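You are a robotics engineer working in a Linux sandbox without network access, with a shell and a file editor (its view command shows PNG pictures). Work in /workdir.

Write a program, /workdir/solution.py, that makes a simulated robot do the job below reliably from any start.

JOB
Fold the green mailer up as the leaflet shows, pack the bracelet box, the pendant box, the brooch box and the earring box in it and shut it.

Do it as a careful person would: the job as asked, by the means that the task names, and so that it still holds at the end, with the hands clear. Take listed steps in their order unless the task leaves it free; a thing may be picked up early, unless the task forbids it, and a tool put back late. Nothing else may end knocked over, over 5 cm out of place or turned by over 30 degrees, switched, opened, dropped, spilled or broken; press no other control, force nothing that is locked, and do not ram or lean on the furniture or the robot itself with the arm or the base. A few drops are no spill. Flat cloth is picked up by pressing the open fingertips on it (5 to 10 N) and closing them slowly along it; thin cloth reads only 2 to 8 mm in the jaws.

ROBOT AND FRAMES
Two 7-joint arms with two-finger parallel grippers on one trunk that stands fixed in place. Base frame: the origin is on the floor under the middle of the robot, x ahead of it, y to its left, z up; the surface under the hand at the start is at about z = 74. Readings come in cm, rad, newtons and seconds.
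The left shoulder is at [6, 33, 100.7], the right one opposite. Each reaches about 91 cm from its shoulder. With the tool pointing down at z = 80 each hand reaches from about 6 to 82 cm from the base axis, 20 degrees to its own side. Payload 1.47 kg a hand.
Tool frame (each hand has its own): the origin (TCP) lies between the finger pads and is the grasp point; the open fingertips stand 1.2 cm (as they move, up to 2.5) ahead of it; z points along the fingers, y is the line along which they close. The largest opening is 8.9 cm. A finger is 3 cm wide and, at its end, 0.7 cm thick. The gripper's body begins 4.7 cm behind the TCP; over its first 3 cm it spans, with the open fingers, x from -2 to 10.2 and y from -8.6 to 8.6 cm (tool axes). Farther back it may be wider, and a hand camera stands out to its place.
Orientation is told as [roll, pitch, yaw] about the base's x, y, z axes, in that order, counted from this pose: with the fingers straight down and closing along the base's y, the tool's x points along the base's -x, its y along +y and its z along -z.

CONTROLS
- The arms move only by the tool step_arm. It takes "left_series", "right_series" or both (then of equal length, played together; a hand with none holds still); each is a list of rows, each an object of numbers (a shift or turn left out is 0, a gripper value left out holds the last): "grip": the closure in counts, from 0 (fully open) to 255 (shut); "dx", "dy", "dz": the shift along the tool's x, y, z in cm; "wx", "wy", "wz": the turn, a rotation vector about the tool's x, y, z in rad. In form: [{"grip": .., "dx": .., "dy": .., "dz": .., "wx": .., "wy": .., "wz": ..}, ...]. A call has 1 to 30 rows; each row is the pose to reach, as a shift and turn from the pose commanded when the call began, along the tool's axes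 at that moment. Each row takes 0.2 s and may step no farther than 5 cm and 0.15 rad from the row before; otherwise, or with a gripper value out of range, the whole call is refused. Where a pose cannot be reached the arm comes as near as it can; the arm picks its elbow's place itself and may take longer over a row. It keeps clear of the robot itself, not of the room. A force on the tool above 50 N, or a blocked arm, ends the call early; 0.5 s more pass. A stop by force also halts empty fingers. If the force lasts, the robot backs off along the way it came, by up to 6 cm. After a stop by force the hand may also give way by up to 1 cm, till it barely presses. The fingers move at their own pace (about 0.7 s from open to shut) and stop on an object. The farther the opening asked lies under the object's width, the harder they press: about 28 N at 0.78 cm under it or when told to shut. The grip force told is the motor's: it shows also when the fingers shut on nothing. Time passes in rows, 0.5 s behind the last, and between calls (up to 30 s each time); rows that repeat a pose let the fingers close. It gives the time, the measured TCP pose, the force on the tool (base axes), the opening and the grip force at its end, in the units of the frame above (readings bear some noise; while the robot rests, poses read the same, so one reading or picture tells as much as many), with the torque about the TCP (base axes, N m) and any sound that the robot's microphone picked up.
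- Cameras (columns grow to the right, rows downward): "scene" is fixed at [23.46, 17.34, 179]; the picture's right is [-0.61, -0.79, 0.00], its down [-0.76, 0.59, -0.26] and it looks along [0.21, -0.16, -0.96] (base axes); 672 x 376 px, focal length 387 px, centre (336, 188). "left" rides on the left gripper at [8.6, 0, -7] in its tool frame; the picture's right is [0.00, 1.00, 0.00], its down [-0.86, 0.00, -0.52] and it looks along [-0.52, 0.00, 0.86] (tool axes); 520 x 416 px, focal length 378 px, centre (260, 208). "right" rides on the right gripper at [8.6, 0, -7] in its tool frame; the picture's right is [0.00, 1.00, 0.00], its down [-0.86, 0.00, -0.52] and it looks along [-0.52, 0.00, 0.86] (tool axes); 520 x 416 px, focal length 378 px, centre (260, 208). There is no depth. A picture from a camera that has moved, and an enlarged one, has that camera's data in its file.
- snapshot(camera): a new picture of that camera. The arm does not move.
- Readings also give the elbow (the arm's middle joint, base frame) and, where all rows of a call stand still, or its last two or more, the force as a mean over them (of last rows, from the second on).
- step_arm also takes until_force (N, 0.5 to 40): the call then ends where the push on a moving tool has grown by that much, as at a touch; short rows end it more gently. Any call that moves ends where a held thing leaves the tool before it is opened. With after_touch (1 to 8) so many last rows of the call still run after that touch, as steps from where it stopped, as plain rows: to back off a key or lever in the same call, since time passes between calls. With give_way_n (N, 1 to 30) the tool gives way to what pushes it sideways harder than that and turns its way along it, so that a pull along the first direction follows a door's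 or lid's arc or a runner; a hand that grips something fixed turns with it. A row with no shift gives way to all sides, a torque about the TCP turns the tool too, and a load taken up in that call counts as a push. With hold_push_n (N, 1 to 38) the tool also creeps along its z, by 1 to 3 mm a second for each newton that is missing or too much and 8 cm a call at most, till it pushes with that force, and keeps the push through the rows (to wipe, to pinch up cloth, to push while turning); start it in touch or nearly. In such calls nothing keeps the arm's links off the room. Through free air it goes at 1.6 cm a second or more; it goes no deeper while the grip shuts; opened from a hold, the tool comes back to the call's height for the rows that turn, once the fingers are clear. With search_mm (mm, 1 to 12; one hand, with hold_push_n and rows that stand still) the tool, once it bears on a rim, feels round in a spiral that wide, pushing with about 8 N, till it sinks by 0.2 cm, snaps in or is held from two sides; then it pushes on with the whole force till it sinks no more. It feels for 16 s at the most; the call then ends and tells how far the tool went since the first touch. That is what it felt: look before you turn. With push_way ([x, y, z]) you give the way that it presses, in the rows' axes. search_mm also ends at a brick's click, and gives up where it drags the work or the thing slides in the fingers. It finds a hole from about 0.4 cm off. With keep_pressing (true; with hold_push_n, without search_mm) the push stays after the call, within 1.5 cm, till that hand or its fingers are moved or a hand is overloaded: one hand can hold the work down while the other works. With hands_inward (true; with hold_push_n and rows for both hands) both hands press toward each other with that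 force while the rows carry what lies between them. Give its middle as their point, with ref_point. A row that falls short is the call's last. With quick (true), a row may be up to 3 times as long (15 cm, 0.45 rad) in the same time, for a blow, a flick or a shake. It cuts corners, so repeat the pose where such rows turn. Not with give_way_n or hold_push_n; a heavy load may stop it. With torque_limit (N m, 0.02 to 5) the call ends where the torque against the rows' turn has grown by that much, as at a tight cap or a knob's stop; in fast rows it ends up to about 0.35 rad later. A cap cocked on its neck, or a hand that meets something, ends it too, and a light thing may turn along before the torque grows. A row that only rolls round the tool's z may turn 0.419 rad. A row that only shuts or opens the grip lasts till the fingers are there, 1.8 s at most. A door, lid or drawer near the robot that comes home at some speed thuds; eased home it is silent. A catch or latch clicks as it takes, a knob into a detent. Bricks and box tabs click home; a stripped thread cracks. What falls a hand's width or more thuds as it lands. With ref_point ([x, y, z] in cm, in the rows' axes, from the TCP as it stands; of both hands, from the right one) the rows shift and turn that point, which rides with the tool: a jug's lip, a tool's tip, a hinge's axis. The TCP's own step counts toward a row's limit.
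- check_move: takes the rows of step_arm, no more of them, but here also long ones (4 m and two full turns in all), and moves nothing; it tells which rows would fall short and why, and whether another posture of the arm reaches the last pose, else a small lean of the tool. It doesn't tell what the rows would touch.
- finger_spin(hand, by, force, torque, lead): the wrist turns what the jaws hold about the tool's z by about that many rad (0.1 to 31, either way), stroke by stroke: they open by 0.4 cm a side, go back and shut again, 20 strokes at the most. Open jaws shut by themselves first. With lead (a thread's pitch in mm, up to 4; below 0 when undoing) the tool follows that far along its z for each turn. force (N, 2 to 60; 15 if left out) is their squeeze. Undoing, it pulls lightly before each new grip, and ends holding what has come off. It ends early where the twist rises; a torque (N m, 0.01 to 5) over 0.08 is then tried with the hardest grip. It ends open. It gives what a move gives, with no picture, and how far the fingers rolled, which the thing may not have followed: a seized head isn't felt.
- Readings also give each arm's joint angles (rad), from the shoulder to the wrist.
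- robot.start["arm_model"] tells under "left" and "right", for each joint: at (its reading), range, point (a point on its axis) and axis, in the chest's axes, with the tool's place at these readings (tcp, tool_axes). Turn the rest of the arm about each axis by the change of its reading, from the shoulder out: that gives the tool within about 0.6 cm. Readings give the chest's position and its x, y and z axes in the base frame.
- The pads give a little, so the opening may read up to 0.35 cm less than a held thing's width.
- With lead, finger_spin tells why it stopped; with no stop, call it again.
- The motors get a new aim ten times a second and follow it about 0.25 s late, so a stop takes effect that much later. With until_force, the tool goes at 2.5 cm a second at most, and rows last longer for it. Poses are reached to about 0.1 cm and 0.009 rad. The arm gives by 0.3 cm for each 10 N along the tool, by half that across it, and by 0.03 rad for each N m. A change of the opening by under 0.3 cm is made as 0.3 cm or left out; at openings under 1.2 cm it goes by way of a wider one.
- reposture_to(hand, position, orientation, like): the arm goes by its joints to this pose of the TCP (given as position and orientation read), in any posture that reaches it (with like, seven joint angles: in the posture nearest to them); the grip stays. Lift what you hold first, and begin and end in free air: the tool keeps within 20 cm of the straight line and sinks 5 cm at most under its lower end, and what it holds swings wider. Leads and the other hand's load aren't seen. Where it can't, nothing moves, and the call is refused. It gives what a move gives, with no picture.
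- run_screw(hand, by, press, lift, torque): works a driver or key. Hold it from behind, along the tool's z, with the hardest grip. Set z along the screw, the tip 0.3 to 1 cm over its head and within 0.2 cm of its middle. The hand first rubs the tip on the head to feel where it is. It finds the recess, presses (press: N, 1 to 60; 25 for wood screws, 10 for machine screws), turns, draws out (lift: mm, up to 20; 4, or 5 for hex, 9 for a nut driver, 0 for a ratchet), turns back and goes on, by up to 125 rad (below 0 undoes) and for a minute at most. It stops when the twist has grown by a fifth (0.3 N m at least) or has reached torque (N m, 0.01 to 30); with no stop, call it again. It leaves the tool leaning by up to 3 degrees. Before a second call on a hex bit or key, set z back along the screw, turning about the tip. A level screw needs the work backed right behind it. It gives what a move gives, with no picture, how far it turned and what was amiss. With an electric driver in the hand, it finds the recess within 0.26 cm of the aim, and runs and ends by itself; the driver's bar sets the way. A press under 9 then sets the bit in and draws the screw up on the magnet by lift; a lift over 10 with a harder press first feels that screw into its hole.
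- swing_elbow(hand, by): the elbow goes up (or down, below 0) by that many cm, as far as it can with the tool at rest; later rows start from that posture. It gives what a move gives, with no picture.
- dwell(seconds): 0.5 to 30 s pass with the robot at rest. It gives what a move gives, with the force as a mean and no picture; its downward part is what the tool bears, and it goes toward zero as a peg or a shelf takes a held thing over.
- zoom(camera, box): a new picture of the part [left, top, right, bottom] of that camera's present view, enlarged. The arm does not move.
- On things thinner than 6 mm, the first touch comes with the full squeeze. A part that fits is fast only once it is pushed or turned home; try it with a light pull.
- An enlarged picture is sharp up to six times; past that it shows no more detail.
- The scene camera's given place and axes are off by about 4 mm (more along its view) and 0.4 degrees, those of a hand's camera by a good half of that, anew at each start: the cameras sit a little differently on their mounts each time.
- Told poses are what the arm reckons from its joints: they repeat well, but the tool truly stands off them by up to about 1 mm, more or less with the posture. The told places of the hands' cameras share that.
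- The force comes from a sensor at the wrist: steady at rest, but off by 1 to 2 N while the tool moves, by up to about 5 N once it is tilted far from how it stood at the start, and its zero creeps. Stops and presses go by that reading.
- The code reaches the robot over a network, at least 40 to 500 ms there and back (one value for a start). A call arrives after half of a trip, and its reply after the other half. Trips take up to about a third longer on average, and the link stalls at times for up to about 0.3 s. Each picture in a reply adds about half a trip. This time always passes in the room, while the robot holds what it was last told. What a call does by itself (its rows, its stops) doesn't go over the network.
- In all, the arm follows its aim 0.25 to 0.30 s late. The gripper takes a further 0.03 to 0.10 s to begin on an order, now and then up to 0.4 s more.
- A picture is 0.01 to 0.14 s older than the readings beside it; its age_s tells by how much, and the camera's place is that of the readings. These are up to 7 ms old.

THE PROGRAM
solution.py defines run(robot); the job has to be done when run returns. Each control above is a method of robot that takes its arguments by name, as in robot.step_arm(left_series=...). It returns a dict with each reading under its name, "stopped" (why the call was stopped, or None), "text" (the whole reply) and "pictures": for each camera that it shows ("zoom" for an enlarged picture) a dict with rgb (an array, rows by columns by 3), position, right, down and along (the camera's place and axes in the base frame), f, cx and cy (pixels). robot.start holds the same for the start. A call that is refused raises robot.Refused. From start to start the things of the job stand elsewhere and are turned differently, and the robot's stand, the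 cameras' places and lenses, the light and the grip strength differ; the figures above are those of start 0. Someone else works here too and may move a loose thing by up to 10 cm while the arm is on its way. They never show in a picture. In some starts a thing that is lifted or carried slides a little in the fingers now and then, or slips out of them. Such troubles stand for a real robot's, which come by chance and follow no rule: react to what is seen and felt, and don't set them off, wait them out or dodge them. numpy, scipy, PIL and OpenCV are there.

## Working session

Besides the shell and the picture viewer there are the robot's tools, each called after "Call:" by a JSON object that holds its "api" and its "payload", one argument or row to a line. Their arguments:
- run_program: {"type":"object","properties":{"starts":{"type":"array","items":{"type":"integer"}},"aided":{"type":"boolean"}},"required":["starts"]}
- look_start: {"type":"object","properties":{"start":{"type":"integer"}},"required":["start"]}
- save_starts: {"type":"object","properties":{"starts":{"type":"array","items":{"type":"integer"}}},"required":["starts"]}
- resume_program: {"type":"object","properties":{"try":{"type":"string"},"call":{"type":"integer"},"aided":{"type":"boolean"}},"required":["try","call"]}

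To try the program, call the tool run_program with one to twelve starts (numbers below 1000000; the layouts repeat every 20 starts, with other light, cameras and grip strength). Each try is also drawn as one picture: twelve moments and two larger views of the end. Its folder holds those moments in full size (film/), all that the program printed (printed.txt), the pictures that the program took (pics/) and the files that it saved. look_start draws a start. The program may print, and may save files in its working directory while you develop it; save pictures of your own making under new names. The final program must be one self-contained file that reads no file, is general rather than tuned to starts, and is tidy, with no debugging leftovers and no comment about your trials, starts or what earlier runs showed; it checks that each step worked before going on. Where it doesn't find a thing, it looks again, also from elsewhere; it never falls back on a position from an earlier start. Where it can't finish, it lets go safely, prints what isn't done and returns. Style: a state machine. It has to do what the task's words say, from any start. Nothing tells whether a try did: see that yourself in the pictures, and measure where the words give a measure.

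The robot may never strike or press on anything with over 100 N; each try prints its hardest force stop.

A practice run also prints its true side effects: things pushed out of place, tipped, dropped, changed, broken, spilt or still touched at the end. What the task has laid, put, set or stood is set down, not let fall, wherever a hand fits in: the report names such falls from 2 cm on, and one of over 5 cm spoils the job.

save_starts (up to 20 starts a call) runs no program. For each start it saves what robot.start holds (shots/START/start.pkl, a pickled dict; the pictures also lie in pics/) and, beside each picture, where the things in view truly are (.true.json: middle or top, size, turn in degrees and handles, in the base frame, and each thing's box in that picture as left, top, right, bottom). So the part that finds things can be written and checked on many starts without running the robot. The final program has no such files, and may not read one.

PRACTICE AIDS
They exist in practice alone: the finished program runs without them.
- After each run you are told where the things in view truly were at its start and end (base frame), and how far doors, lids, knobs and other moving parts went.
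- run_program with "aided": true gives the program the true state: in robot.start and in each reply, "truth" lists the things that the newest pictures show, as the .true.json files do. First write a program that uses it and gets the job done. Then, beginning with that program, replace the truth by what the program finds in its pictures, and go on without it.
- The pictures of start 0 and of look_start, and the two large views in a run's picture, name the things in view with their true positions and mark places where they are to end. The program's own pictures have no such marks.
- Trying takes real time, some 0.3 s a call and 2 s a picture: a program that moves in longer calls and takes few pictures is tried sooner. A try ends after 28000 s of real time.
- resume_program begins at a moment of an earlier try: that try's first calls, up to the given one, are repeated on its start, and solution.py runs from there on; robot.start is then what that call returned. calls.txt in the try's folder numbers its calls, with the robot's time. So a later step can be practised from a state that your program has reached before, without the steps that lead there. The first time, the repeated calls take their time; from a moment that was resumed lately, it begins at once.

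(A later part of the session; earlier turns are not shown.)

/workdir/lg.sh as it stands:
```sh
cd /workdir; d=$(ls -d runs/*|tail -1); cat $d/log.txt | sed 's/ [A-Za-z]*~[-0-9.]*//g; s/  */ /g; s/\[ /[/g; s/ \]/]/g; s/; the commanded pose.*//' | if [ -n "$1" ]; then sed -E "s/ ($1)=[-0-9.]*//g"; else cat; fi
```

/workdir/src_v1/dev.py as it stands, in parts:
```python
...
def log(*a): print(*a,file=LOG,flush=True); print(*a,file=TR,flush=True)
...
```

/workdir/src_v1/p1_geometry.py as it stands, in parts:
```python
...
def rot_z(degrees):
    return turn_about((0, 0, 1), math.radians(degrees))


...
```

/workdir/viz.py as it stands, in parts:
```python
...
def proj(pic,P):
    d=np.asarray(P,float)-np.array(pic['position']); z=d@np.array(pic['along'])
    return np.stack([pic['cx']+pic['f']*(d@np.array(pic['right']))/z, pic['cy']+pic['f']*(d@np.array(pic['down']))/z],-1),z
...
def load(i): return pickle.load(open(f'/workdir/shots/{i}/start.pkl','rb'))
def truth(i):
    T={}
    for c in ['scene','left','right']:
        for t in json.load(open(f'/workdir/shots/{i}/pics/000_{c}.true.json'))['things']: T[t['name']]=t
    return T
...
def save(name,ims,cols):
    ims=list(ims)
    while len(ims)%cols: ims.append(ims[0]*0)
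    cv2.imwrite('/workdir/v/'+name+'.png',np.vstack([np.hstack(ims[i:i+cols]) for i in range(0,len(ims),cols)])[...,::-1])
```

Call:
{"api": "run_program", "payload": {
  "starts": [0,4,10,15,21,37],
  "aided": true
}}

```text
start 0: the program ran to its end; ended at 80 s after 44 calls; force stops 0; side effects: none; picture: runs/061_start0/film.png
truly, at the start (base frame, cm): green mailer middle [35.7, 1.6, 74.1], turned -126.0 degrees; bracelet box middle [36.1, 38.7, 74.8], turned -138.0 degrees; green mailer inside top [36.1, 1.3, 74.3], turned -126.0 degrees; pendant box middle [59.0, -26.3, 74.8], turned 133.0 degrees; brooch box middle [29.7, -32.3, 74.8], turned -165.0 degrees; earring box middle [60.0, 17.8, 74.8], turned -160.0 degrees; green mailer right lid wing middle [43.3, -17.3, 74.1], turned to 0.0 degrees (shut 90.0, open 0.0); green mailer right back ear middle [35.6, -13.1, 74.1], turned to 0.0 degrees (shut 90.0, open 0.0); green mailer lid middle [49.6, -8.4, 74.1], turned to -0.0 degrees (shut 90.0, open 0.0); green mailer back wall middle [42.7, -3.5, 74.1], turned to -0.0 degrees (shut 90.0, open 0.0); green mailer tuck flap middle [56.2, -13.1, 74.1], turned to -0.0 degrees (shut 90.0, open 0.0); green mailer right outer wall middle [28.3, -8.8, 74.1], turned to -0.0 degrees (shut 90.0, open 0.0); green mailer right wall top middle [26.4, -11.5, 74.1], turned to 0.0 degrees (shut 90.0, open 0.0); green mailer left front ear middle [35.9, 16.2, 74.1], turned to -0.0 degrees (shut 90.0, open 0.0); green mailer left inner wall middle [47.0, 17.3, 74.1], turned to 0.0 degrees (shut 90.0, open 0.0); green mailer right inner wall middle [24.5, -14.1, 74.1], turned to 0.0 degrees (shut 90.0, open 0.0)
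truly, at the end (base frame, cm): green mailer middle [35.7, 1.6, 74.1], turned -126.0 degrees; bracelet box middle [36.1, 38.7, 74.8], turned -138.0 degrees; green mailer inside top [36.1, 1.3, 74.3], turned -126.0 degrees; pendant box middle [59.0, -26.3, 74.8], turned 133.0 degrees; brooch box middle [29.7, -32.3, 74.8], turned -165.0 degrees; earring box middle [60.0, 17.8, 74.8], turned -160.0 degrees; green mailer right lid wing middle [43.3, -17.3, 74.1], turned to 0.0 degrees (shut 90.0, open 0.0); green mailer left inner wall middle [47.0, 17.3, 74.1], turned to 0.0 degrees (shut 90.0, open 0.0); gold box neck middle [48.0, -45.0, 75.7], turned -84.0 degrees; green mailer left front ear middle [35.9, 16.2, 74.1], turned to -0.0 degrees (shut 90.0, open 0.0); green mailer left wall top middle [45.1, 14.6, 74.1], turned to 0.0 degrees (shut 90.0, open 0.0); ring box lid middle [31.5, -44.5, 74.8], turned -97.0 degrees; green mailer right back ear middle [35.6, -13.1, 74.1], turned to 0.0 degrees (shut 90.0, open 0.0); green mailer left outer wall middle [43.2, 12.0, 74.1], turned to -0.0 degrees (shut 90.0, open 0.0); green mailer tuck flap middle [56.2, -13.1, 74.1], turned to -0.0 degrees (shut 90.0, open 0.0); green mailer lid middle [49.6, -8.4, 74.1], turned to -0.0 degrees (shut 90.0, open 0.0)
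truly, parts that move: green mailer right lid wing turns from 90 (shut) to 0 (open) degrees: 0 at the start, 0 to 0 on the way, 0 at the end; green mailer right back ear turns from 90 (shut) to 0 (open) degrees: 0 at the start, 0 to 0 on the way, 0 at the end; green mailer lid turns from 90 (shut) to 0 (open) degrees: -0 at the start, -0 to -0 on the way, -0 at the end; green mailer back wall turns from 90 (shut) to 0 (open) degrees: -0 at the start, -0 to -0 on the way, -0 at the end; green mailer tuck flap turns from 90 (shut) to 0 (open) degrees: -0 at the start, -0 to -0 on the way, -0 at the end; green mailer right outer wall turns from 90 (shut) to 0 (open) degrees: -0 at the start, -0 to -0 on the way, -0 at the end; green mailer right wall top turns from 90 (shut) to 0 (open) degrees: 0 at the start, 0 to 0 on the way, 0 at the end; green mailer left front ear turns from 90 (shut) to 0 (open) degrees: -0 at the start, -0 to -0 on the way, -0 at the end

start 4: the program ran to its end; ended at 92 s after 44 calls; force stops 0; side effects: none; picture: runs/061_start4/film.png
truly, at the start (base frame, cm): green mailer middle [31.3, -7.6, 74.1], turned -98.0 degrees; bracelet box middle [55.4, 17.9, 74.8], turned -92.0 degrees; green mailer inside top [31.7, -7.6, 74.3], turned -98.0 degrees; pendant box middle [39.9, -31.6, 74.8], turned -60.0 degrees; brooch box middle [49.7, -42.8, 74.8], turned -119.0 degrees; earring box middle [41.6, 22.4, 74.8], turned 85.0 degrees; green mailer left lid wing middle [49.8, 0.8, 74.1], turned to 0.0 degrees (shut 90.0, open 0.0); green mailer left back ear middle [41.3, 3.1, 74.1], turned to 0.0 degrees (shut 90.0, open 0.0); green mailer left inner wall middle [34.0, 11.6, 74.1], turned to 0.0 degrees (shut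 90.0, open 0.0); green mailer right lid wing middle [46.7, -20.7, 74.1], turned to 0.0 degrees (shut 90.0, open 0.0); green mailer left wall top middle [33.5, 8.4, 74.1], turned to 0.0 degrees (shut 90.0, open 0.0); green mailer left outer wall middle [33.1, 5.1, 74.1], turned to -0.0 degrees (shut 90.0, open 0.0); green mailer right back ear middle [38.0, -20.6, 74.1], turned to 0.0 degrees (shut 90.0, open 0.0); green mailer tuck flap middle [56.2, -11.1, 74.1], turned to -0.0 degrees (shut 90.0, open 0.0); green mailer lid middle [48.2, -9.9, 74.1], turned to -0.0 degrees (shut 90.0, open 0.0); green mailer back wall middle [39.8, -8.8, 74.1], turned to -0.0 degrees (shut 90.0, open 0.0)
truly, at the end (base frame, cm): green mailer middle [31.3, -7.6, 74.1], turned -98.0 degrees; bracelet box middle [55.4, 17.9, 74.8], turned -92.0 degrees; green mailer inside top [31.7, -7.6, 74.3], turned -98.0 degrees; pendant box middle [39.9, -31.6, 74.8], turned -60.0 degrees; brooch box middle [49.7, -42.8, 74.8], turned -119.0 degrees; earring box middle [41.6, 22.4, 74.8], turned 85.0 degrees; green mailer right back ear middle [38.0, -20.6, 74.1], turned to 0.0 degrees (shut 90.0, open 0.0); green mailer right lid wing middle [46.7, -20.7, 74.1], turned to 0.0 degrees (shut 90.0, open 0.0); green mailer right inner wall middle [28.6, -26.7, 74.1], turned to 0.0 degrees (shut 90.0, open 0.0); green mailer right wall top middle [29.1, -23.5, 74.1], turned to 0.0 degrees (shut 90.0, open 0.0); green mailer right outer wall middle [29.5, -20.2, 74.1], turned to -0.0 degrees (shut 90.0, open 0.0); green mailer left inner wall middle [34.0, 11.6, 74.1], turned to 0.0 degrees (shut 90.0, open 0.0); green mailer lid middle [48.2, -9.9, 74.1], turned to -0.0 degrees (shut 90.0,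 open 0.0); green mailer back wall middle [39.8, -8.8, 74.1], turned to -0.0 degrees (shut 90.0, open 0.0); green mailer left wall top middle [33.5, 8.4, 74.1], turned to 0.0 degrees (shut 90.0, open 0.0); green mailer tuck flap middle [56.2, -11.1, 74.1], turned to -0.0 degrees (shut 90.0, open 0.0)
truly, parts that move: green mailer left lid wing turns from 90 (shut) to 0 (open) degrees: 0 at the start, 0 to 0 on the way, 0 at the end; green mailer left back ear turns from 90 (shut) to 0 (open) degrees: 0 at the start, 0 to 0 on the way, 0 at the end; green mailer left inner wall turns from 90 (shut) to 0 (open) degrees: 0 at the start, 0 to 0 on the way, 0 at the end; green mailer right lid wing turns from 90 (shut) to 0 (open) degrees: 0 at the start, 0 to 0 on the way, 0 at the end; green mailer left wall top turns from 90 (shut) to 0 (open) degrees: 0 at the start, 0 to 0 on the way, 0 at the end; green mailer left outer wall turns from 90 (shut) to 0 (open) degrees: -0 at the start, -0 to -0 on the way, -0 at the end; green mailer right back ear turns from 90 (shut) to 0 (open) degrees: 0 at the start, 0 to 0 on the way, 0 at the end; green mailer tuck flap turns from 90 (shut) to 0 (open) degrees: -0 at the start, -0 to -0 on the way, -0 at the end

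start 10: the program ran to its end; ended at 84 s after 38 calls; force stops 0; side effects: none; picture: runs/061_start10/film.png
truly, at the start (base frame, cm): green mailer middle [36.4, 3.4, 74.1], turned -126.0 degrees; bracelet box middle [25.5, 22.7, 74.8], turned 114.0 degrees; green mailer inside top [36.7, 3.2, 74.3], turned -126.0 degrees; pendant box middle [59.0, -33.5, 74.8], turned -117.0 degrees; brooch box middle [35.9, -29.6, 74.8], turned -42.0 degrees; earring box middle [45.6, 31.2, 74.8], turned 71.0 degrees; green mailer right lid wing middle [43.8, -15.5, 74.1], turned to 0.0 degrees (shut 90.0, open 0.0); green mailer right back ear middle [36.1, -11.3, 74.1], turned to 0.0 degrees (shut 90.0, open 0.0); green mailer lid middle [50.2, -6.7, 74.1], turned to -0.0 degrees (shut 90.0, open 0.0); green mailer back wall middle [43.4, -1.7, 74.1], turned to -0.0 degrees (shut 90.0, open 0.0); green mailer tuck flap middle [56.7, -11.5, 74.1], turned to -0.0 degrees (shut 90.0, open 0.0); green mailer right outer wall middle [28.8, -6.9, 74.1], turned to -0.0 degrees (shut 90.0, open 0.0); green mailer right wall top middle [26.9, -9.6, 74.1], turned to 0.0 degrees (shut 90.0, open 0.0); green mailer right inner wall middle [25.0, -12.2, 74.1], turned to 0.0 degrees (shut 90.0, open 0.0); green mailer left lid wing middle [56.6, 2.0, 74.1], turned to 0.0 degrees (shut 90.0, open 0.0); green mailer left front ear middle [36.7, 18.1, 74.1], turned to -0.0 degrees (shut 90.0, open 0.0)
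truly, at the end (base frame, cm): green mailer middle [36.4, 3.4, 74.1], turned -126.0 degrees; bracelet box middle [25.5, 22.7, 74.8], turned 114.0 degrees; green mailer inside top [36.7, 3.2, 74.3], turned -126.0 degrees; pendant box middle [59.0, -33.5, 74.8], turned -117.0 degrees; brooch box middle [35.9, -29.6, 74.8], turned -42.0 degrees; earring box middle [45.6, 31.2, 74.8], turned 71.0 degrees; green mailer left inner wall middle [47.8, 19.0, 74.1], turned to 0.0 degrees (shut 90.0, open 0.0); green mailer left front ear middle [36.7, 18.1, 74.1], turned to -0.0 degrees (shut 90.0, open 0.0); green mailer left wall top middle [45.9, 16.4, 74.1], turned to 0.0 degrees (shut 90.0, open 0.0); green mailer right lid wing middle [43.8, -15.5, 74.1], turned to 0.0 degrees (shut 90.0, open 0.0); green mailer left outer wall middle [44.0, 13.7, 74.1], turned to -0.0 degrees (shut 90.0, open 0.0); green mailer right back ear middle [36.1, -11.3, 74.1], turned to 0.0 degrees (shut 90.0, open 0.0); gold box neck middle [48.0, -50.0, 75.7], turned -84.0 degrees; ring box lid middle [31.5, -49.5, 74.8], turned -97.0 degrees; green mailer left back ear middle [50.3, 8.0, 74.1], turned to 0.0 degrees (shut 90.0, open 0.0); green mailer tuck flap middle [56.7, -11.5, 74.1], turned to -0.0 degrees (shut 90.0, open 0.0)
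truly, parts that move: green mailer right lid wing turns from 90 (shut) to 0 (open) degrees: 0 at the start, 0 to 0 on the way, 0 at the end; green mailer right back ear turns from 90 (shut) to 0 (open) degrees: 0 at the start, 0 to 0 on the way, 0 at the end; green mailer lid turns from 90 (shut) to 0 (open) degrees: -0 at the start, -0 to -0 on the way, -0 at the end; green mailer back wall turns from 90 (shut) to 0 (open) degrees: -0 at the start, -0 to -0 on the way, -0 at the end; green mailer tuck flap turns from 90 (shut) to 0 (open) degrees: -0 at the start, -0 to -0 on the way, -0 at the end; green mailer right outer wall turns from 90 (shut) to 0 (open) degrees: -0 at the start, -0 to -0 on the way, -0 at the end; green mailer right wall top turns from 90 (shut) to 0 (open) degrees: 0 at the start, 0 to 0 on the way, 0 at the end; green mailer right inner wall turns from 90 (shut) to 0 (open) degrees: 0 at the start, 0 to 0 on the way, 0 at the end

start 15: the program ran to its end; ended at 75 s after 38 calls; force stops 0; side effects: none; picture: runs/061_start15/film.png
truly, at the start (base frame, cm): green mailer middle [56.6, 4.3, 74.1], turned -116.0 degrees; bracelet box middle [60.9, 36.9, 74.8], turned -160.0 degrees; green mailer inside top [56.9, 4.1, 74.3], turned -116.0 degrees; pendant box middle [51.9, -30.2, 74.8], turned 123.0 degrees; brooch box middle [74.5, -27.3, 74.8], turned 83.0 degrees; earring box middle [46.6, 27.1, 74.8], turned 114.0 degrees; green mailer right lid wing middle [67.1, -13.0, 74.1], turned to 0.0 degrees (shut 90.0, open 0.0); green mailer right back ear middle [58.8, -10.2, 74.1], turned to 0.0 degrees (shut 90.0, open 0.0); green mailer right inner wall middle [48.0, -13.0, 74.1], turned to 0.0 degrees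 (shut 90.0, open 0.0); green mailer right wall top middle [49.4, -10.1, 74.1], turned to 0.0 degrees (shut 90.0, open 0.0); green mailer right outer wall middle [50.9, -7.2, 74.1], turned to -0.0 degrees (shut 90.0, open 0.0); green mailer lid middle [71.8, -3.2, 74.1], turned to -0.0 degrees (shut 90.0, open 0.0); green mailer back wall middle [64.3, 0.5, 74.1], turned to -0.0 degrees (shut 90.0, open 0.0); green mailer tuck flap middle [79.1, -6.8, 74.1], turned to -0.0 degrees (shut 90.0, open 0.0); green mailer right front ear middle [43.7, -2.7, 74.1], turned to -0.0 degrees (shut 90.0, open 0.0); green mailer left front ear middle [54.3, 18.8, 74.1], turned to -0.0 degrees (shut 90.0, open 0.0)
truly, at the end (base frame, cm): green mailer middle [56.6, 4.3, 74.1], turned -116.0 degrees; bracelet box middle [60.9, 36.9, 74.8], turned -160.0 degrees; green mailer inside top [56.9, 4.1, 74.3], turned -116.0 degrees; pendant box middle [51.9, -30.2, 74.8], turned 123.0 degrees; brooch box middle [74.5, -27.3, 74.8], turned 83.0 degrees; earring box middle [46.6, 27.1, 74.8], turned 114.0 degrees; green mailer left front ear middle [54.3, 18.8, 74.1], turned to -0.0 degrees (shut 90.0, open 0.0); green mailer right inner wall middle [48.0, -13.0, 74.1], turned to 0.0 degrees (shut 90.0, open 0.0); green mailer right wall top middle [49.4, -10.1, 74.1], turned to 0.0 degrees (shut 90.0, open 0.0); ring box lid middle [51.5, -49.5, 74.8], turned -97.0 degrees; green mailer front wall middle [48.9, 8.1, 74.1], turned to 0.0 degrees (shut 90.0, open 0.0); green mailer right outer wall middle [50.9, -7.2, 74.1], turned to -0.0 degrees (shut 90.0, open 0.0); green mailer left wall top middle [63.7, 18.7, 74.1], turned to 0.0 degrees (shut 90.0, open 0.0); green mailer left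 outer wall middle [62.2, 15.8, 74.1], turned to -0.0 degrees (shut 90.0, open 0.0); green mailer left inner wall middle [65.1, 21.6, 74.1], turned to 0.0 degrees (shut 90.0, open 0.0); green mailer right back ear middle [58.8, -10.2, 74.1], turned to 0.0 degrees (shut 90.0, open 0.0)
truly, parts that move: green mailer right lid wing turns from 90 (shut) to 0 (open) degrees: 0 at the start, 0 to 0 on the way, 0 at the end; green mailer right back ear turns from 90 (shut) to 0 (open) degrees: 0 at the start, 0 to 0 on the way, 0 at the end; green mailer right inner wall turns from 90 (shut) to 0 (open) degrees: 0 at the start, 0 to 0 on the way, 0 at the end; green mailer right wall top turns from 90 (shut) to 0 (open) degrees: 0 at the start, 0 to 0 on the way, 0 at the end; green mailer right outer wall turns from 90 (shut) to 0 (open) degrees: -0 at the start, -0 to -0 on the way, -0 at the end; green mailer lid turns from 90 (shut) to 0 (open) degrees: -0 at the start, -0 to -0 on the way, -0 at the end; green mailer back wall turns from 90 (shut) to 0 (open) degrees: -0 at the start, -0 to -0 on the way, -0 at the end; green mailer tuck flap turns from 90 (shut) to 0 (open) degrees: -0 at the start, -0 to -0 on the way, -0 at the end

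start 21: the program ran to its end; ended at 107 s after 44 calls; force stops 0; side effects: none; picture: runs/061_start21/film.png
truly, at the start (base frame, cm): green mailer middle [36.1, 9.5, 74.1], turned -128.0 degrees; bracelet box middle [41.1, 40.5, 74.8], turned 122.0 degrees; green mailer inside top [36.5, 9.3, 74.3], turned -128.0 degrees; pendant box middle [37.0, -15.2, 74.8], turned -74.0 degrees; brooch box middle [60.1, -19.7, 74.8], turned -24.0 degrees; earring box middle [57.7, 34.8, 74.8], turned 77.0 degrees; green mailer left inner wall middle [48.1, 24.7, 74.1], turned to 0.0 degrees (shut 90.0, open 0.0); green mailer left wall top middle [46.1, 22.2, 74.1], turned to 0.0 degrees (shut 90.0, open 0.0); green mailer left front ear middle [36.9, 24.2, 74.1], turned to -0.0 degrees (shut 90.0, open 0.0); green mailer left outer wall middle [44.1, 19.6, 74.1], turned to -0.0 degrees (shut 90.0, open 0.0); green mailer right back ear middle [35.3, -5.1, 74.1], turned to 0.0 degrees (shut 90.0, open 0.0); green mailer right lid wing middle [42.8, -9.6, 74.1], turned to 0.0 degrees (shut 90.0, open 0.0); green mailer back wall middle [42.9, 4.2, 74.1], turned to -0.0 degrees (shut 90.0, open 0.0); green mailer lid middle [49.5, -1.0, 74.1], turned to -0.0 degrees (shut 90.0, open 0.0); green mailer right outer wall middle [28.2, -0.5, 74.1], turned to -0.0 degrees (shut 90.0, open 0.0); green mailer left back ear middle [50.2, 13.7, 74.1], turned to 0.0 degrees (shut 90.0, open 0.0)
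truly, at the end (base frame, cm): green mailer middle [36.1, 9.5, 74.1], turned -128.0 degrees; bracelet box middle [41.1, 40.5, 74.8], turned 122.0 degrees; green mailer inside top [36.5, 9.3, 74.3], turned -128.0 degrees; pendant box middle [37.0, -15.2, 74.8], turned -74.0 degrees; brooch box middle [60.1, -19.7, 74.8], turned -24.0 degrees; earring box middle [57.7, 34.8, 74.8], turned 77.0 degrees; green mailer left front ear middle [36.9, 24.2, 74.1], turned to -0.0 degrees (shut 90.0, open 0.0); green mailer left inner wall middle [48.1, 24.7, 74.1], turned to 0.0 degrees (shut 90.0, open 0.0); green mailer left wall top middle [46.1, 22.2, 74.1], turned to 0.0 degrees (shut 90.0, open 0.0); ring box lid middle [36.5, -39.5, 74.8], turned -97.0 degrees; green mailer left outer wall middle [44.1, 19.6, 74.1], turned to -0.0 degrees (shut 90.0, open 0.0); gold box neck middle [53.0, -40.0, 75.7], turned -84.0 degrees; green mailer left back ear middle [50.2, 13.7, 74.1], turned to 0.0 degrees (shut 90.0, open 0.0); green mailer front wall middle [29.4, 14.9, 74.1], turned to 0.0 degrees (shut 90.0, open 0.0); green mailer right lid wing middle [42.8, -9.6, 74.1], turned to 0.0 degrees (shut 90.0, open 0.0); green mailer right back ear middle [35.3, -5.1, 74.1], turned to 0.0 degrees (shut 90.0, open 0.0)
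truly, parts that move: green mailer left inner wall turns from 90 (shut) to 0 (open) degrees: 0 at the start, 0 to 0 on the way, 0 at the end; green mailer left wall top turns from 90 (shut) to 0 (open) degrees: 0 at the start, 0 to 0 on the way, 0 at the end; green mailer left front ear turns from 90 (shut) to 0 (open) degrees: -0 at the start, -0 to -0 on the way, -0 at the end; green mailer left outer wall turns from 90 (shut) to 0 (open) degrees: -0 at the start, -0 to -0 on the way, -0 at the end; green mailer right back ear turns from 90 (shut) to 0 (open) degrees: 0 at the start, 0 to 0 on the way, 0 at the end; green mailer right lid wing turns from 90 (shut) to 0 (open) degrees: 0 at the start, 0 to 0 on the way, 0 at the end; green mailer back wall turns from 90 (shut) to 0 (open) degrees: -0 at the start, -0 to -0 on the way, -0 at the end; green mailer lid turns from 90 (shut) to 0 (open) degrees: -0 at the start, -0 to -0 on the way, -0 at the end

start 37: the program ran to its end; ended at 95 s after 44 calls; force stops 0; side effects: none; picture: runs/061_start37/film.png
truly, at the start (base frame, cm): green mailer middle [43.1, -6.3, 74.1], turned -117.0 degrees; bracelet box middle [63.6, 19.4, 74.8], turned 83.0 degrees; green mailer inside top [43.5, -6.5, 74.3], turned -117.0 degrees; pendant box middle [54.8, -41.4, 74.8], turned -35.0 degrees; brooch box middle [59.9, -33.3, 74.8], turned 23.0 degrees; earring box middle [45.8, 30.5, 74.8], turned -133.0 degrees; green mailer right back ear middle [45.1, -20.8, 74.1], turned to 0.0 degrees (shut 90.0, open 0.0); green mailer left front ear middle [41.1, 8.3, 74.1], turned to -0.0 degrees (shut 90.0, open 0.0); green mailer right lid wing middle [53.3, -23.8, 74.1], turned to 0.0 degrees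 (shut 90.0, open 0.0); green mailer left inner wall middle [52.0, 10.9, 74.1], turned to 0.0 degrees (shut 90.0, open 0.0); green mailer left wall top middle [50.5, 8.0, 74.1], turned to 0.0 degrees (shut 90.0, open 0.0); green mailer right inner wall middle [34.2, -23.4, 74.1], turned to 0.0 degrees (shut 90.0, open 0.0); green mailer right wall top middle [35.7, -20.6, 74.1], turned to 0.0 degrees (shut 90.0, open 0.0); green mailer left outer wall middle [49.0, 5.1, 74.1], turned to -0.0 degrees (shut 90.0, open 0.0); green mailer right outer wall middle [37.2, -17.6, 74.1], turned to -0.0 degrees (shut 90.0, open 0.0); green mailer left back ear middle [56.1, 0.5, 74.1], turned to 0.0 degrees (shut 90.0, open 0.0)
truly, at the end (base frame, cm): green mailer middle [43.1, -6.3, 74.1], turned -117.0 degrees; bracelet box middle [63.6, 19.4, 74.8], turned 83.0 degrees; green mailer inside top [43.5, -6.5, 74.3], turned -117.0 degrees; pendant box middle [54.8, -41.4, 74.8], turned -35.0 degrees; brooch box middle [59.9, -33.3, 74.8], turned 23.0 degrees; earring box middle [45.8, 30.5, 74.8], turned -133.0 degrees; green mailer right back ear middle [45.1, -20.8, 74.1], turned to 0.0 degrees (shut 90.0, open 0.0); green mailer right inner wall middle [34.2, -23.4, 74.1], turned to 0.0 degrees (shut 90.0, open 0.0); green mailer right wall top middle [35.7, -20.6, 74.1], turned to 0.0 degrees (shut 90.0, open 0.0); green mailer right outer wall middle [37.2, -17.6, 74.1], turned to -0.0 degrees (shut 90.0, open 0.0); green mailer right lid wing middle [53.3, -23.8, 74.1], turned to 0.0 degrees (shut 90.0, open 0.0); green mailer right front ear middle [30.1, -13.0, 74.1], turned to -0.0 degrees (shut 90.0, open 0.0); green mailer left inner wall middle [52.0, 10.9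, 74.1], turned to 0.0 degrees (shut 90.0, open 0.0); green mailer left front ear middle [41.1, 8.3, 74.1], turned to -0.0 degrees (shut 90.0, open 0.0); green mailer back wall middle [50.8, -10.2, 74.1], turned to -0.0 degrees (shut 90.0, open 0.0); green mailer lid middle [58.2, -14.1, 74.1], turned to -0.0 degrees (shut 90.0, open 0.0)
truly, parts that move: green mailer right back ear turns from 90 (shut) to 0 (open) degrees: 0 at the start, 0 to 0 on the way, 0 at the end; green mailer left front ear turns from 90 (shut) to 0 (open) degrees: -0 at the start, -0 to -0 on the way, -0 at the end; green mailer right lid wing turns from 90 (shut) to 0 (open) degrees: 0 at the start, 0 to 0 on the way, 0 at the end; green mailer left inner wall turns from 90 (shut) to 0 (open) degrees: 0 at the start, 0 to 0 on the way, 0 at the end; green mailer left wall top turns from 90 (shut) to 0 (open) degrees: 0 at the start, 0 to 0 on the way, 0 at the end; green mailer right inner wall turns from 90 (shut) to 0 (open) degrees: 0 at the start, 0 to 0 on the way, 0 at the end; green mailer right wall top turns from 90 (shut) to 0 (open) degrees: 0 at the start, 0 to 0 on the way, 0 at the end; green mailer left outer wall turns from 90 (shut) to 0 (open) degrees: -0 at the start, -0 to -0 on the way, -0 at the end
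```

```bash
cd /workdir; ./lg.sh; ls runs | tail -7
```

```text
rest scene (376, 672, 3) ['stopped', 'text', 'taken', 'truth', 'pictures'] ['scene'] t None
rest left (416, 520, 3) ['stopped', 'text', 'taken', 'truth', 'pictures'] ['left'] t None
rest right (416, 520, 3) ['stopped', 'text', 'taken', 'truth', 'pictures'] ['right'] t None
zoom scene (376, 672, 3) ['stopped', 'text', '2.00 times; it has an f, cx and cy of its own', 'truth', 'pictures'] ['zoom'] t None
survey left (416, 520, 3) ['stopped', 'text', 'taken', 'truth', 'pictures'] ['left'] t None
survey left (416, 520, 3) ['stopped', 'text', 'taken', 'truth', 'pictures'] ['left'] t None
survey right (416, 520, 3) ['stopped', 'text', 'taken', 'truth', 'pictures'] ['right'] t None
survey right (416, 520, 3) ['stopped', 'text', 'taken', 'truth', 'pictures'] ['right'] t None
 option 0 1.18
bracelet box left (416, 520, 3) ['stopped', 'text', 'taken', 'truth', 'pictures'] ['left'] t None
 option 0 1.19
earring box left (416, 520, 3) ['stopped', 'text', 'taken', 'truth', 'pictures'] ['left'] t None
 option 0 1.19
pendant box right (416, 520, 3) ['stopped', 'text', 'taken', 'truth', 'pictures'] ['right'] t None
 option 0 1.18
brooch box right (416, 520, 3) ['stopped', 'text', 'taken', 'truth', 'pictures'] ['right'] t None
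060_start6
061_start0
061_start10
061_start15
061_start21
061_start37
061_start4
```

```bash
cd /workdir && mkdir -p data && for s in 0 4 10 15 21 37; do cp runs/061_start$s/data.pkl data/s$s.pkl; done; cat > t9.py <<'E'
exec(open('/workdir/viz.py').read())
ims=[]
for s in (4,10,37):
    D=pickle.load(open(f'data/s{s}.pkl','rb'))['shots']
    for d in D:
        if d['tag']!='zoom' and len(ims)%9<9 : ims.append(cv2.resize(d['pic']['rgb'],(260,208),interpolation=cv2.INTER_AREA))
    while len(ims)%12: ims.append(ims[0]*0)
save('a',ims,6)
print(D[3]['pic']['f'],D[0]['pic']['f'],D[3]['pic']['cx'],D[3]['pic']['cy'])
E
python3 t9.py
```

```text
915.9 458.0 336.0 188.0
```

View /workdir/v/a.png

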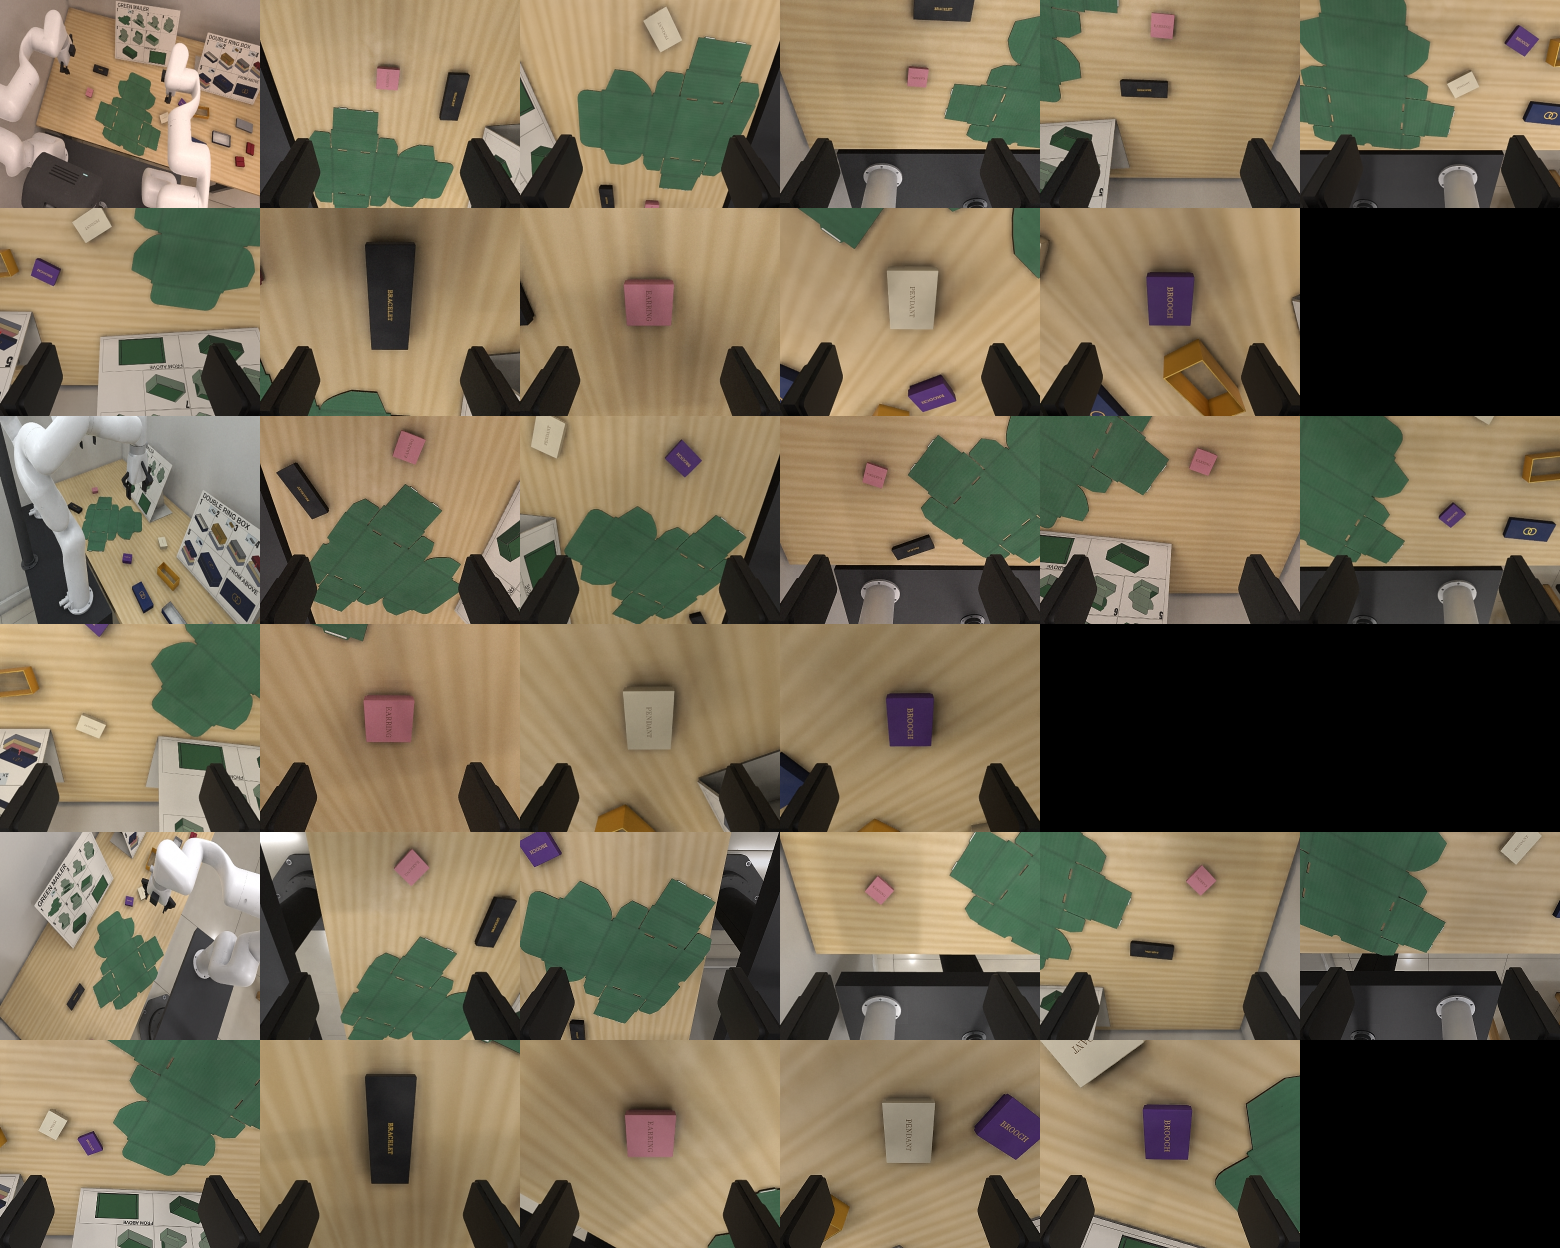

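```bash
cd /workdir && cat > t9.py <<'E'
exec(open('/workdir/viz.py').read())
import collections
np.set_printoptions(precision=2, suppress=True, linewidth=200)
pics=[]
for s in (0,4,10,15,21,37):
    D=pickle.load(open(f'data/s{s}.pkl','rb'))
    pics+=[(s,d['cam'],d['pic'],D['truth']) for d in D['shots']]
for i in range(20):
    pics+=[(i,c,p,truth(i)) for c,p in load(i)['pictures'].items()]
R=collections.defaultdict(list)
for s,c,p,T in pics:
    L=np.log(cv2.GaussianBlur(p['rgb'].astype('f4'),(0,0),1)+6); F=np.dstack([L[...,0]-L[...,1],L[...,2]-L[...,1],L[...,1]])
    w=(F[...,0]>.03)&(F[...,0]<.45)&(F[...,1]<-.2)&(F[...,1]>-.7)&(F[...,2]>4)
    if w.sum()<5000: print('few',s,c); continue
    W=np.median(F[w],0); R['wood',c=='scene'].append(W); R['woodspread',c=='scene'].append(np.percentile(np.abs(F[w]-W),90,axis=0))
    for n,t in T.items():
        if n in('bracelet box','earring box','pendant box','brooch box','ring box lid','green mailer'):
            a=rot_z(t['yaw']); h=.3 if 'mailer' in n else t['foot_top_z'][1]-74
            P=np.array([*t['centre'][:2],74+h])+np.array([(x,y,0) for x in(-1.3,0,1.3) for y in(-1.2,1.2)])@a.T
            uv,z=proj(p,P); uv=uv.astype(int)
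            if z.min()>0 and (uv>0).all() and (uv<p['rgb'].shape[1::-1]).all(): R[n,c=='scene'].append(np.median(F[uv[:,1],uv[:,0]],0)-W)
for k in sorted(R): print(k,len(R[k]),*np.percentile(R[k],[5,25,50,75,95] if 'wood' not in k[0] else [0,25,50,75,100],axis=0).T)
E
python3 t9.py
```

```text
('bracelet box', False) 36 [-0.13 -0.12 -0.12 -0.11 -0.09] [0.26 0.29 0.3  0.3  0.32] [-1.39 -1.34 -1.29 -1.22 -1.13]
('bracelet box', True) 29 [-0.13 -0.1  -0.08 -0.06 -0.04] [0.09 0.19 0.23 0.26 0.29] [-1.47 -1.35 -1.28 -0.93 -0.2 ]
('brooch box', False) 36 [0.21 0.24 0.26 0.27 0.28] [0.87 0.92 0.95 0.96 0.98] [-1.18 -1.05 -1.01 -0.96 -0.9 ]
('brooch box', True) 31 [-0.13  0.07  0.21  0.24  0.25] [0.27 0.61 0.86 0.9  0.93] [-1.15 -0.96 -0.87 -0.79  0.39]
('earring box', False) 38 [0.26 0.26 0.27 0.28 0.29] [0.35 0.36 0.37 0.37 0.39] [-0.35 -0.32 -0.25 -0.2  -0.13]
('earring box', True) 28 [-0.13  0.02  0.24  0.28  0.29] [0.26 0.29 0.34 0.36 0.37] [-0.39 -0.33 -0.24 -0.04  0.43]
('green mailer', False) 43 [-0.56 -0.55 -0.54 -0.54 -0.53] [-0.02 -0.01  0.    0.01  0.03] [-0.52 -0.46 -0.39 -0.36 -0.29]
('green mailer', True) 32 [-0.57 -0.56 -0.55 -0.54 -0.53] [-0.01  0.01  0.01  0.02  0.02] [-0.44 -0.4  -0.38 -0.36 -0.3 ]
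('pendant box', False) 35 [-0.09 -0.08 -0.08 -0.08 -0.08] [0.12 0.13 0.14 0.14 0.14] [0.05 0.14 0.17 0.2  0.22]
('pendant box', True) 32 [-0.12 -0.09 -0.08 -0.08 -0.08] [0.13 0.14 0.15 0.15 0.24] [-0.57  0.16  0.21  0.27  0.33]
('ring box lid', False) 5 [-0.23 -0.18 -0.16 -0.15 -0.15] [0.46 0.49 0.52 0.58 0.63] [-0.97 -0.91 -0.89 -0.88 -0.86]
('ring box lid', True) 6 [-0.17 -0.14 -0.14 -0.13 -0.08] [0.32 0.37 0.39 0.5  0.56] [-0.98 -0.9  -0.72 -0.63  0.13]
('wood', False) 98 [0.09 0.12 0.14 0.16 0.22] [-0.34 -0.29 -0.28 -0.26 -0.21] [4.81 4.98 5.03 5.13 5.37]
('wood', True) 32 [0.08 0.11 0.13 0.15 0.25] [-0.34 -0.29 -0.27 -0.26 -0.22] [4.83 4.95 5.   5.06 5.14]
('woodspread', False) 98 [0.01 0.01 0.02 0.02 0.03] [0.02 0.03 0.04 0.04 0.05] [0.08 0.13 0.15 0.18 0.32]
('woodspread', True) 32 [0.01 0.02 0.02 0.02 0.04] [0.02 0.04 0.04 0.05 0.06] [0.11 0.17 0.18 0.21 0.26]
```

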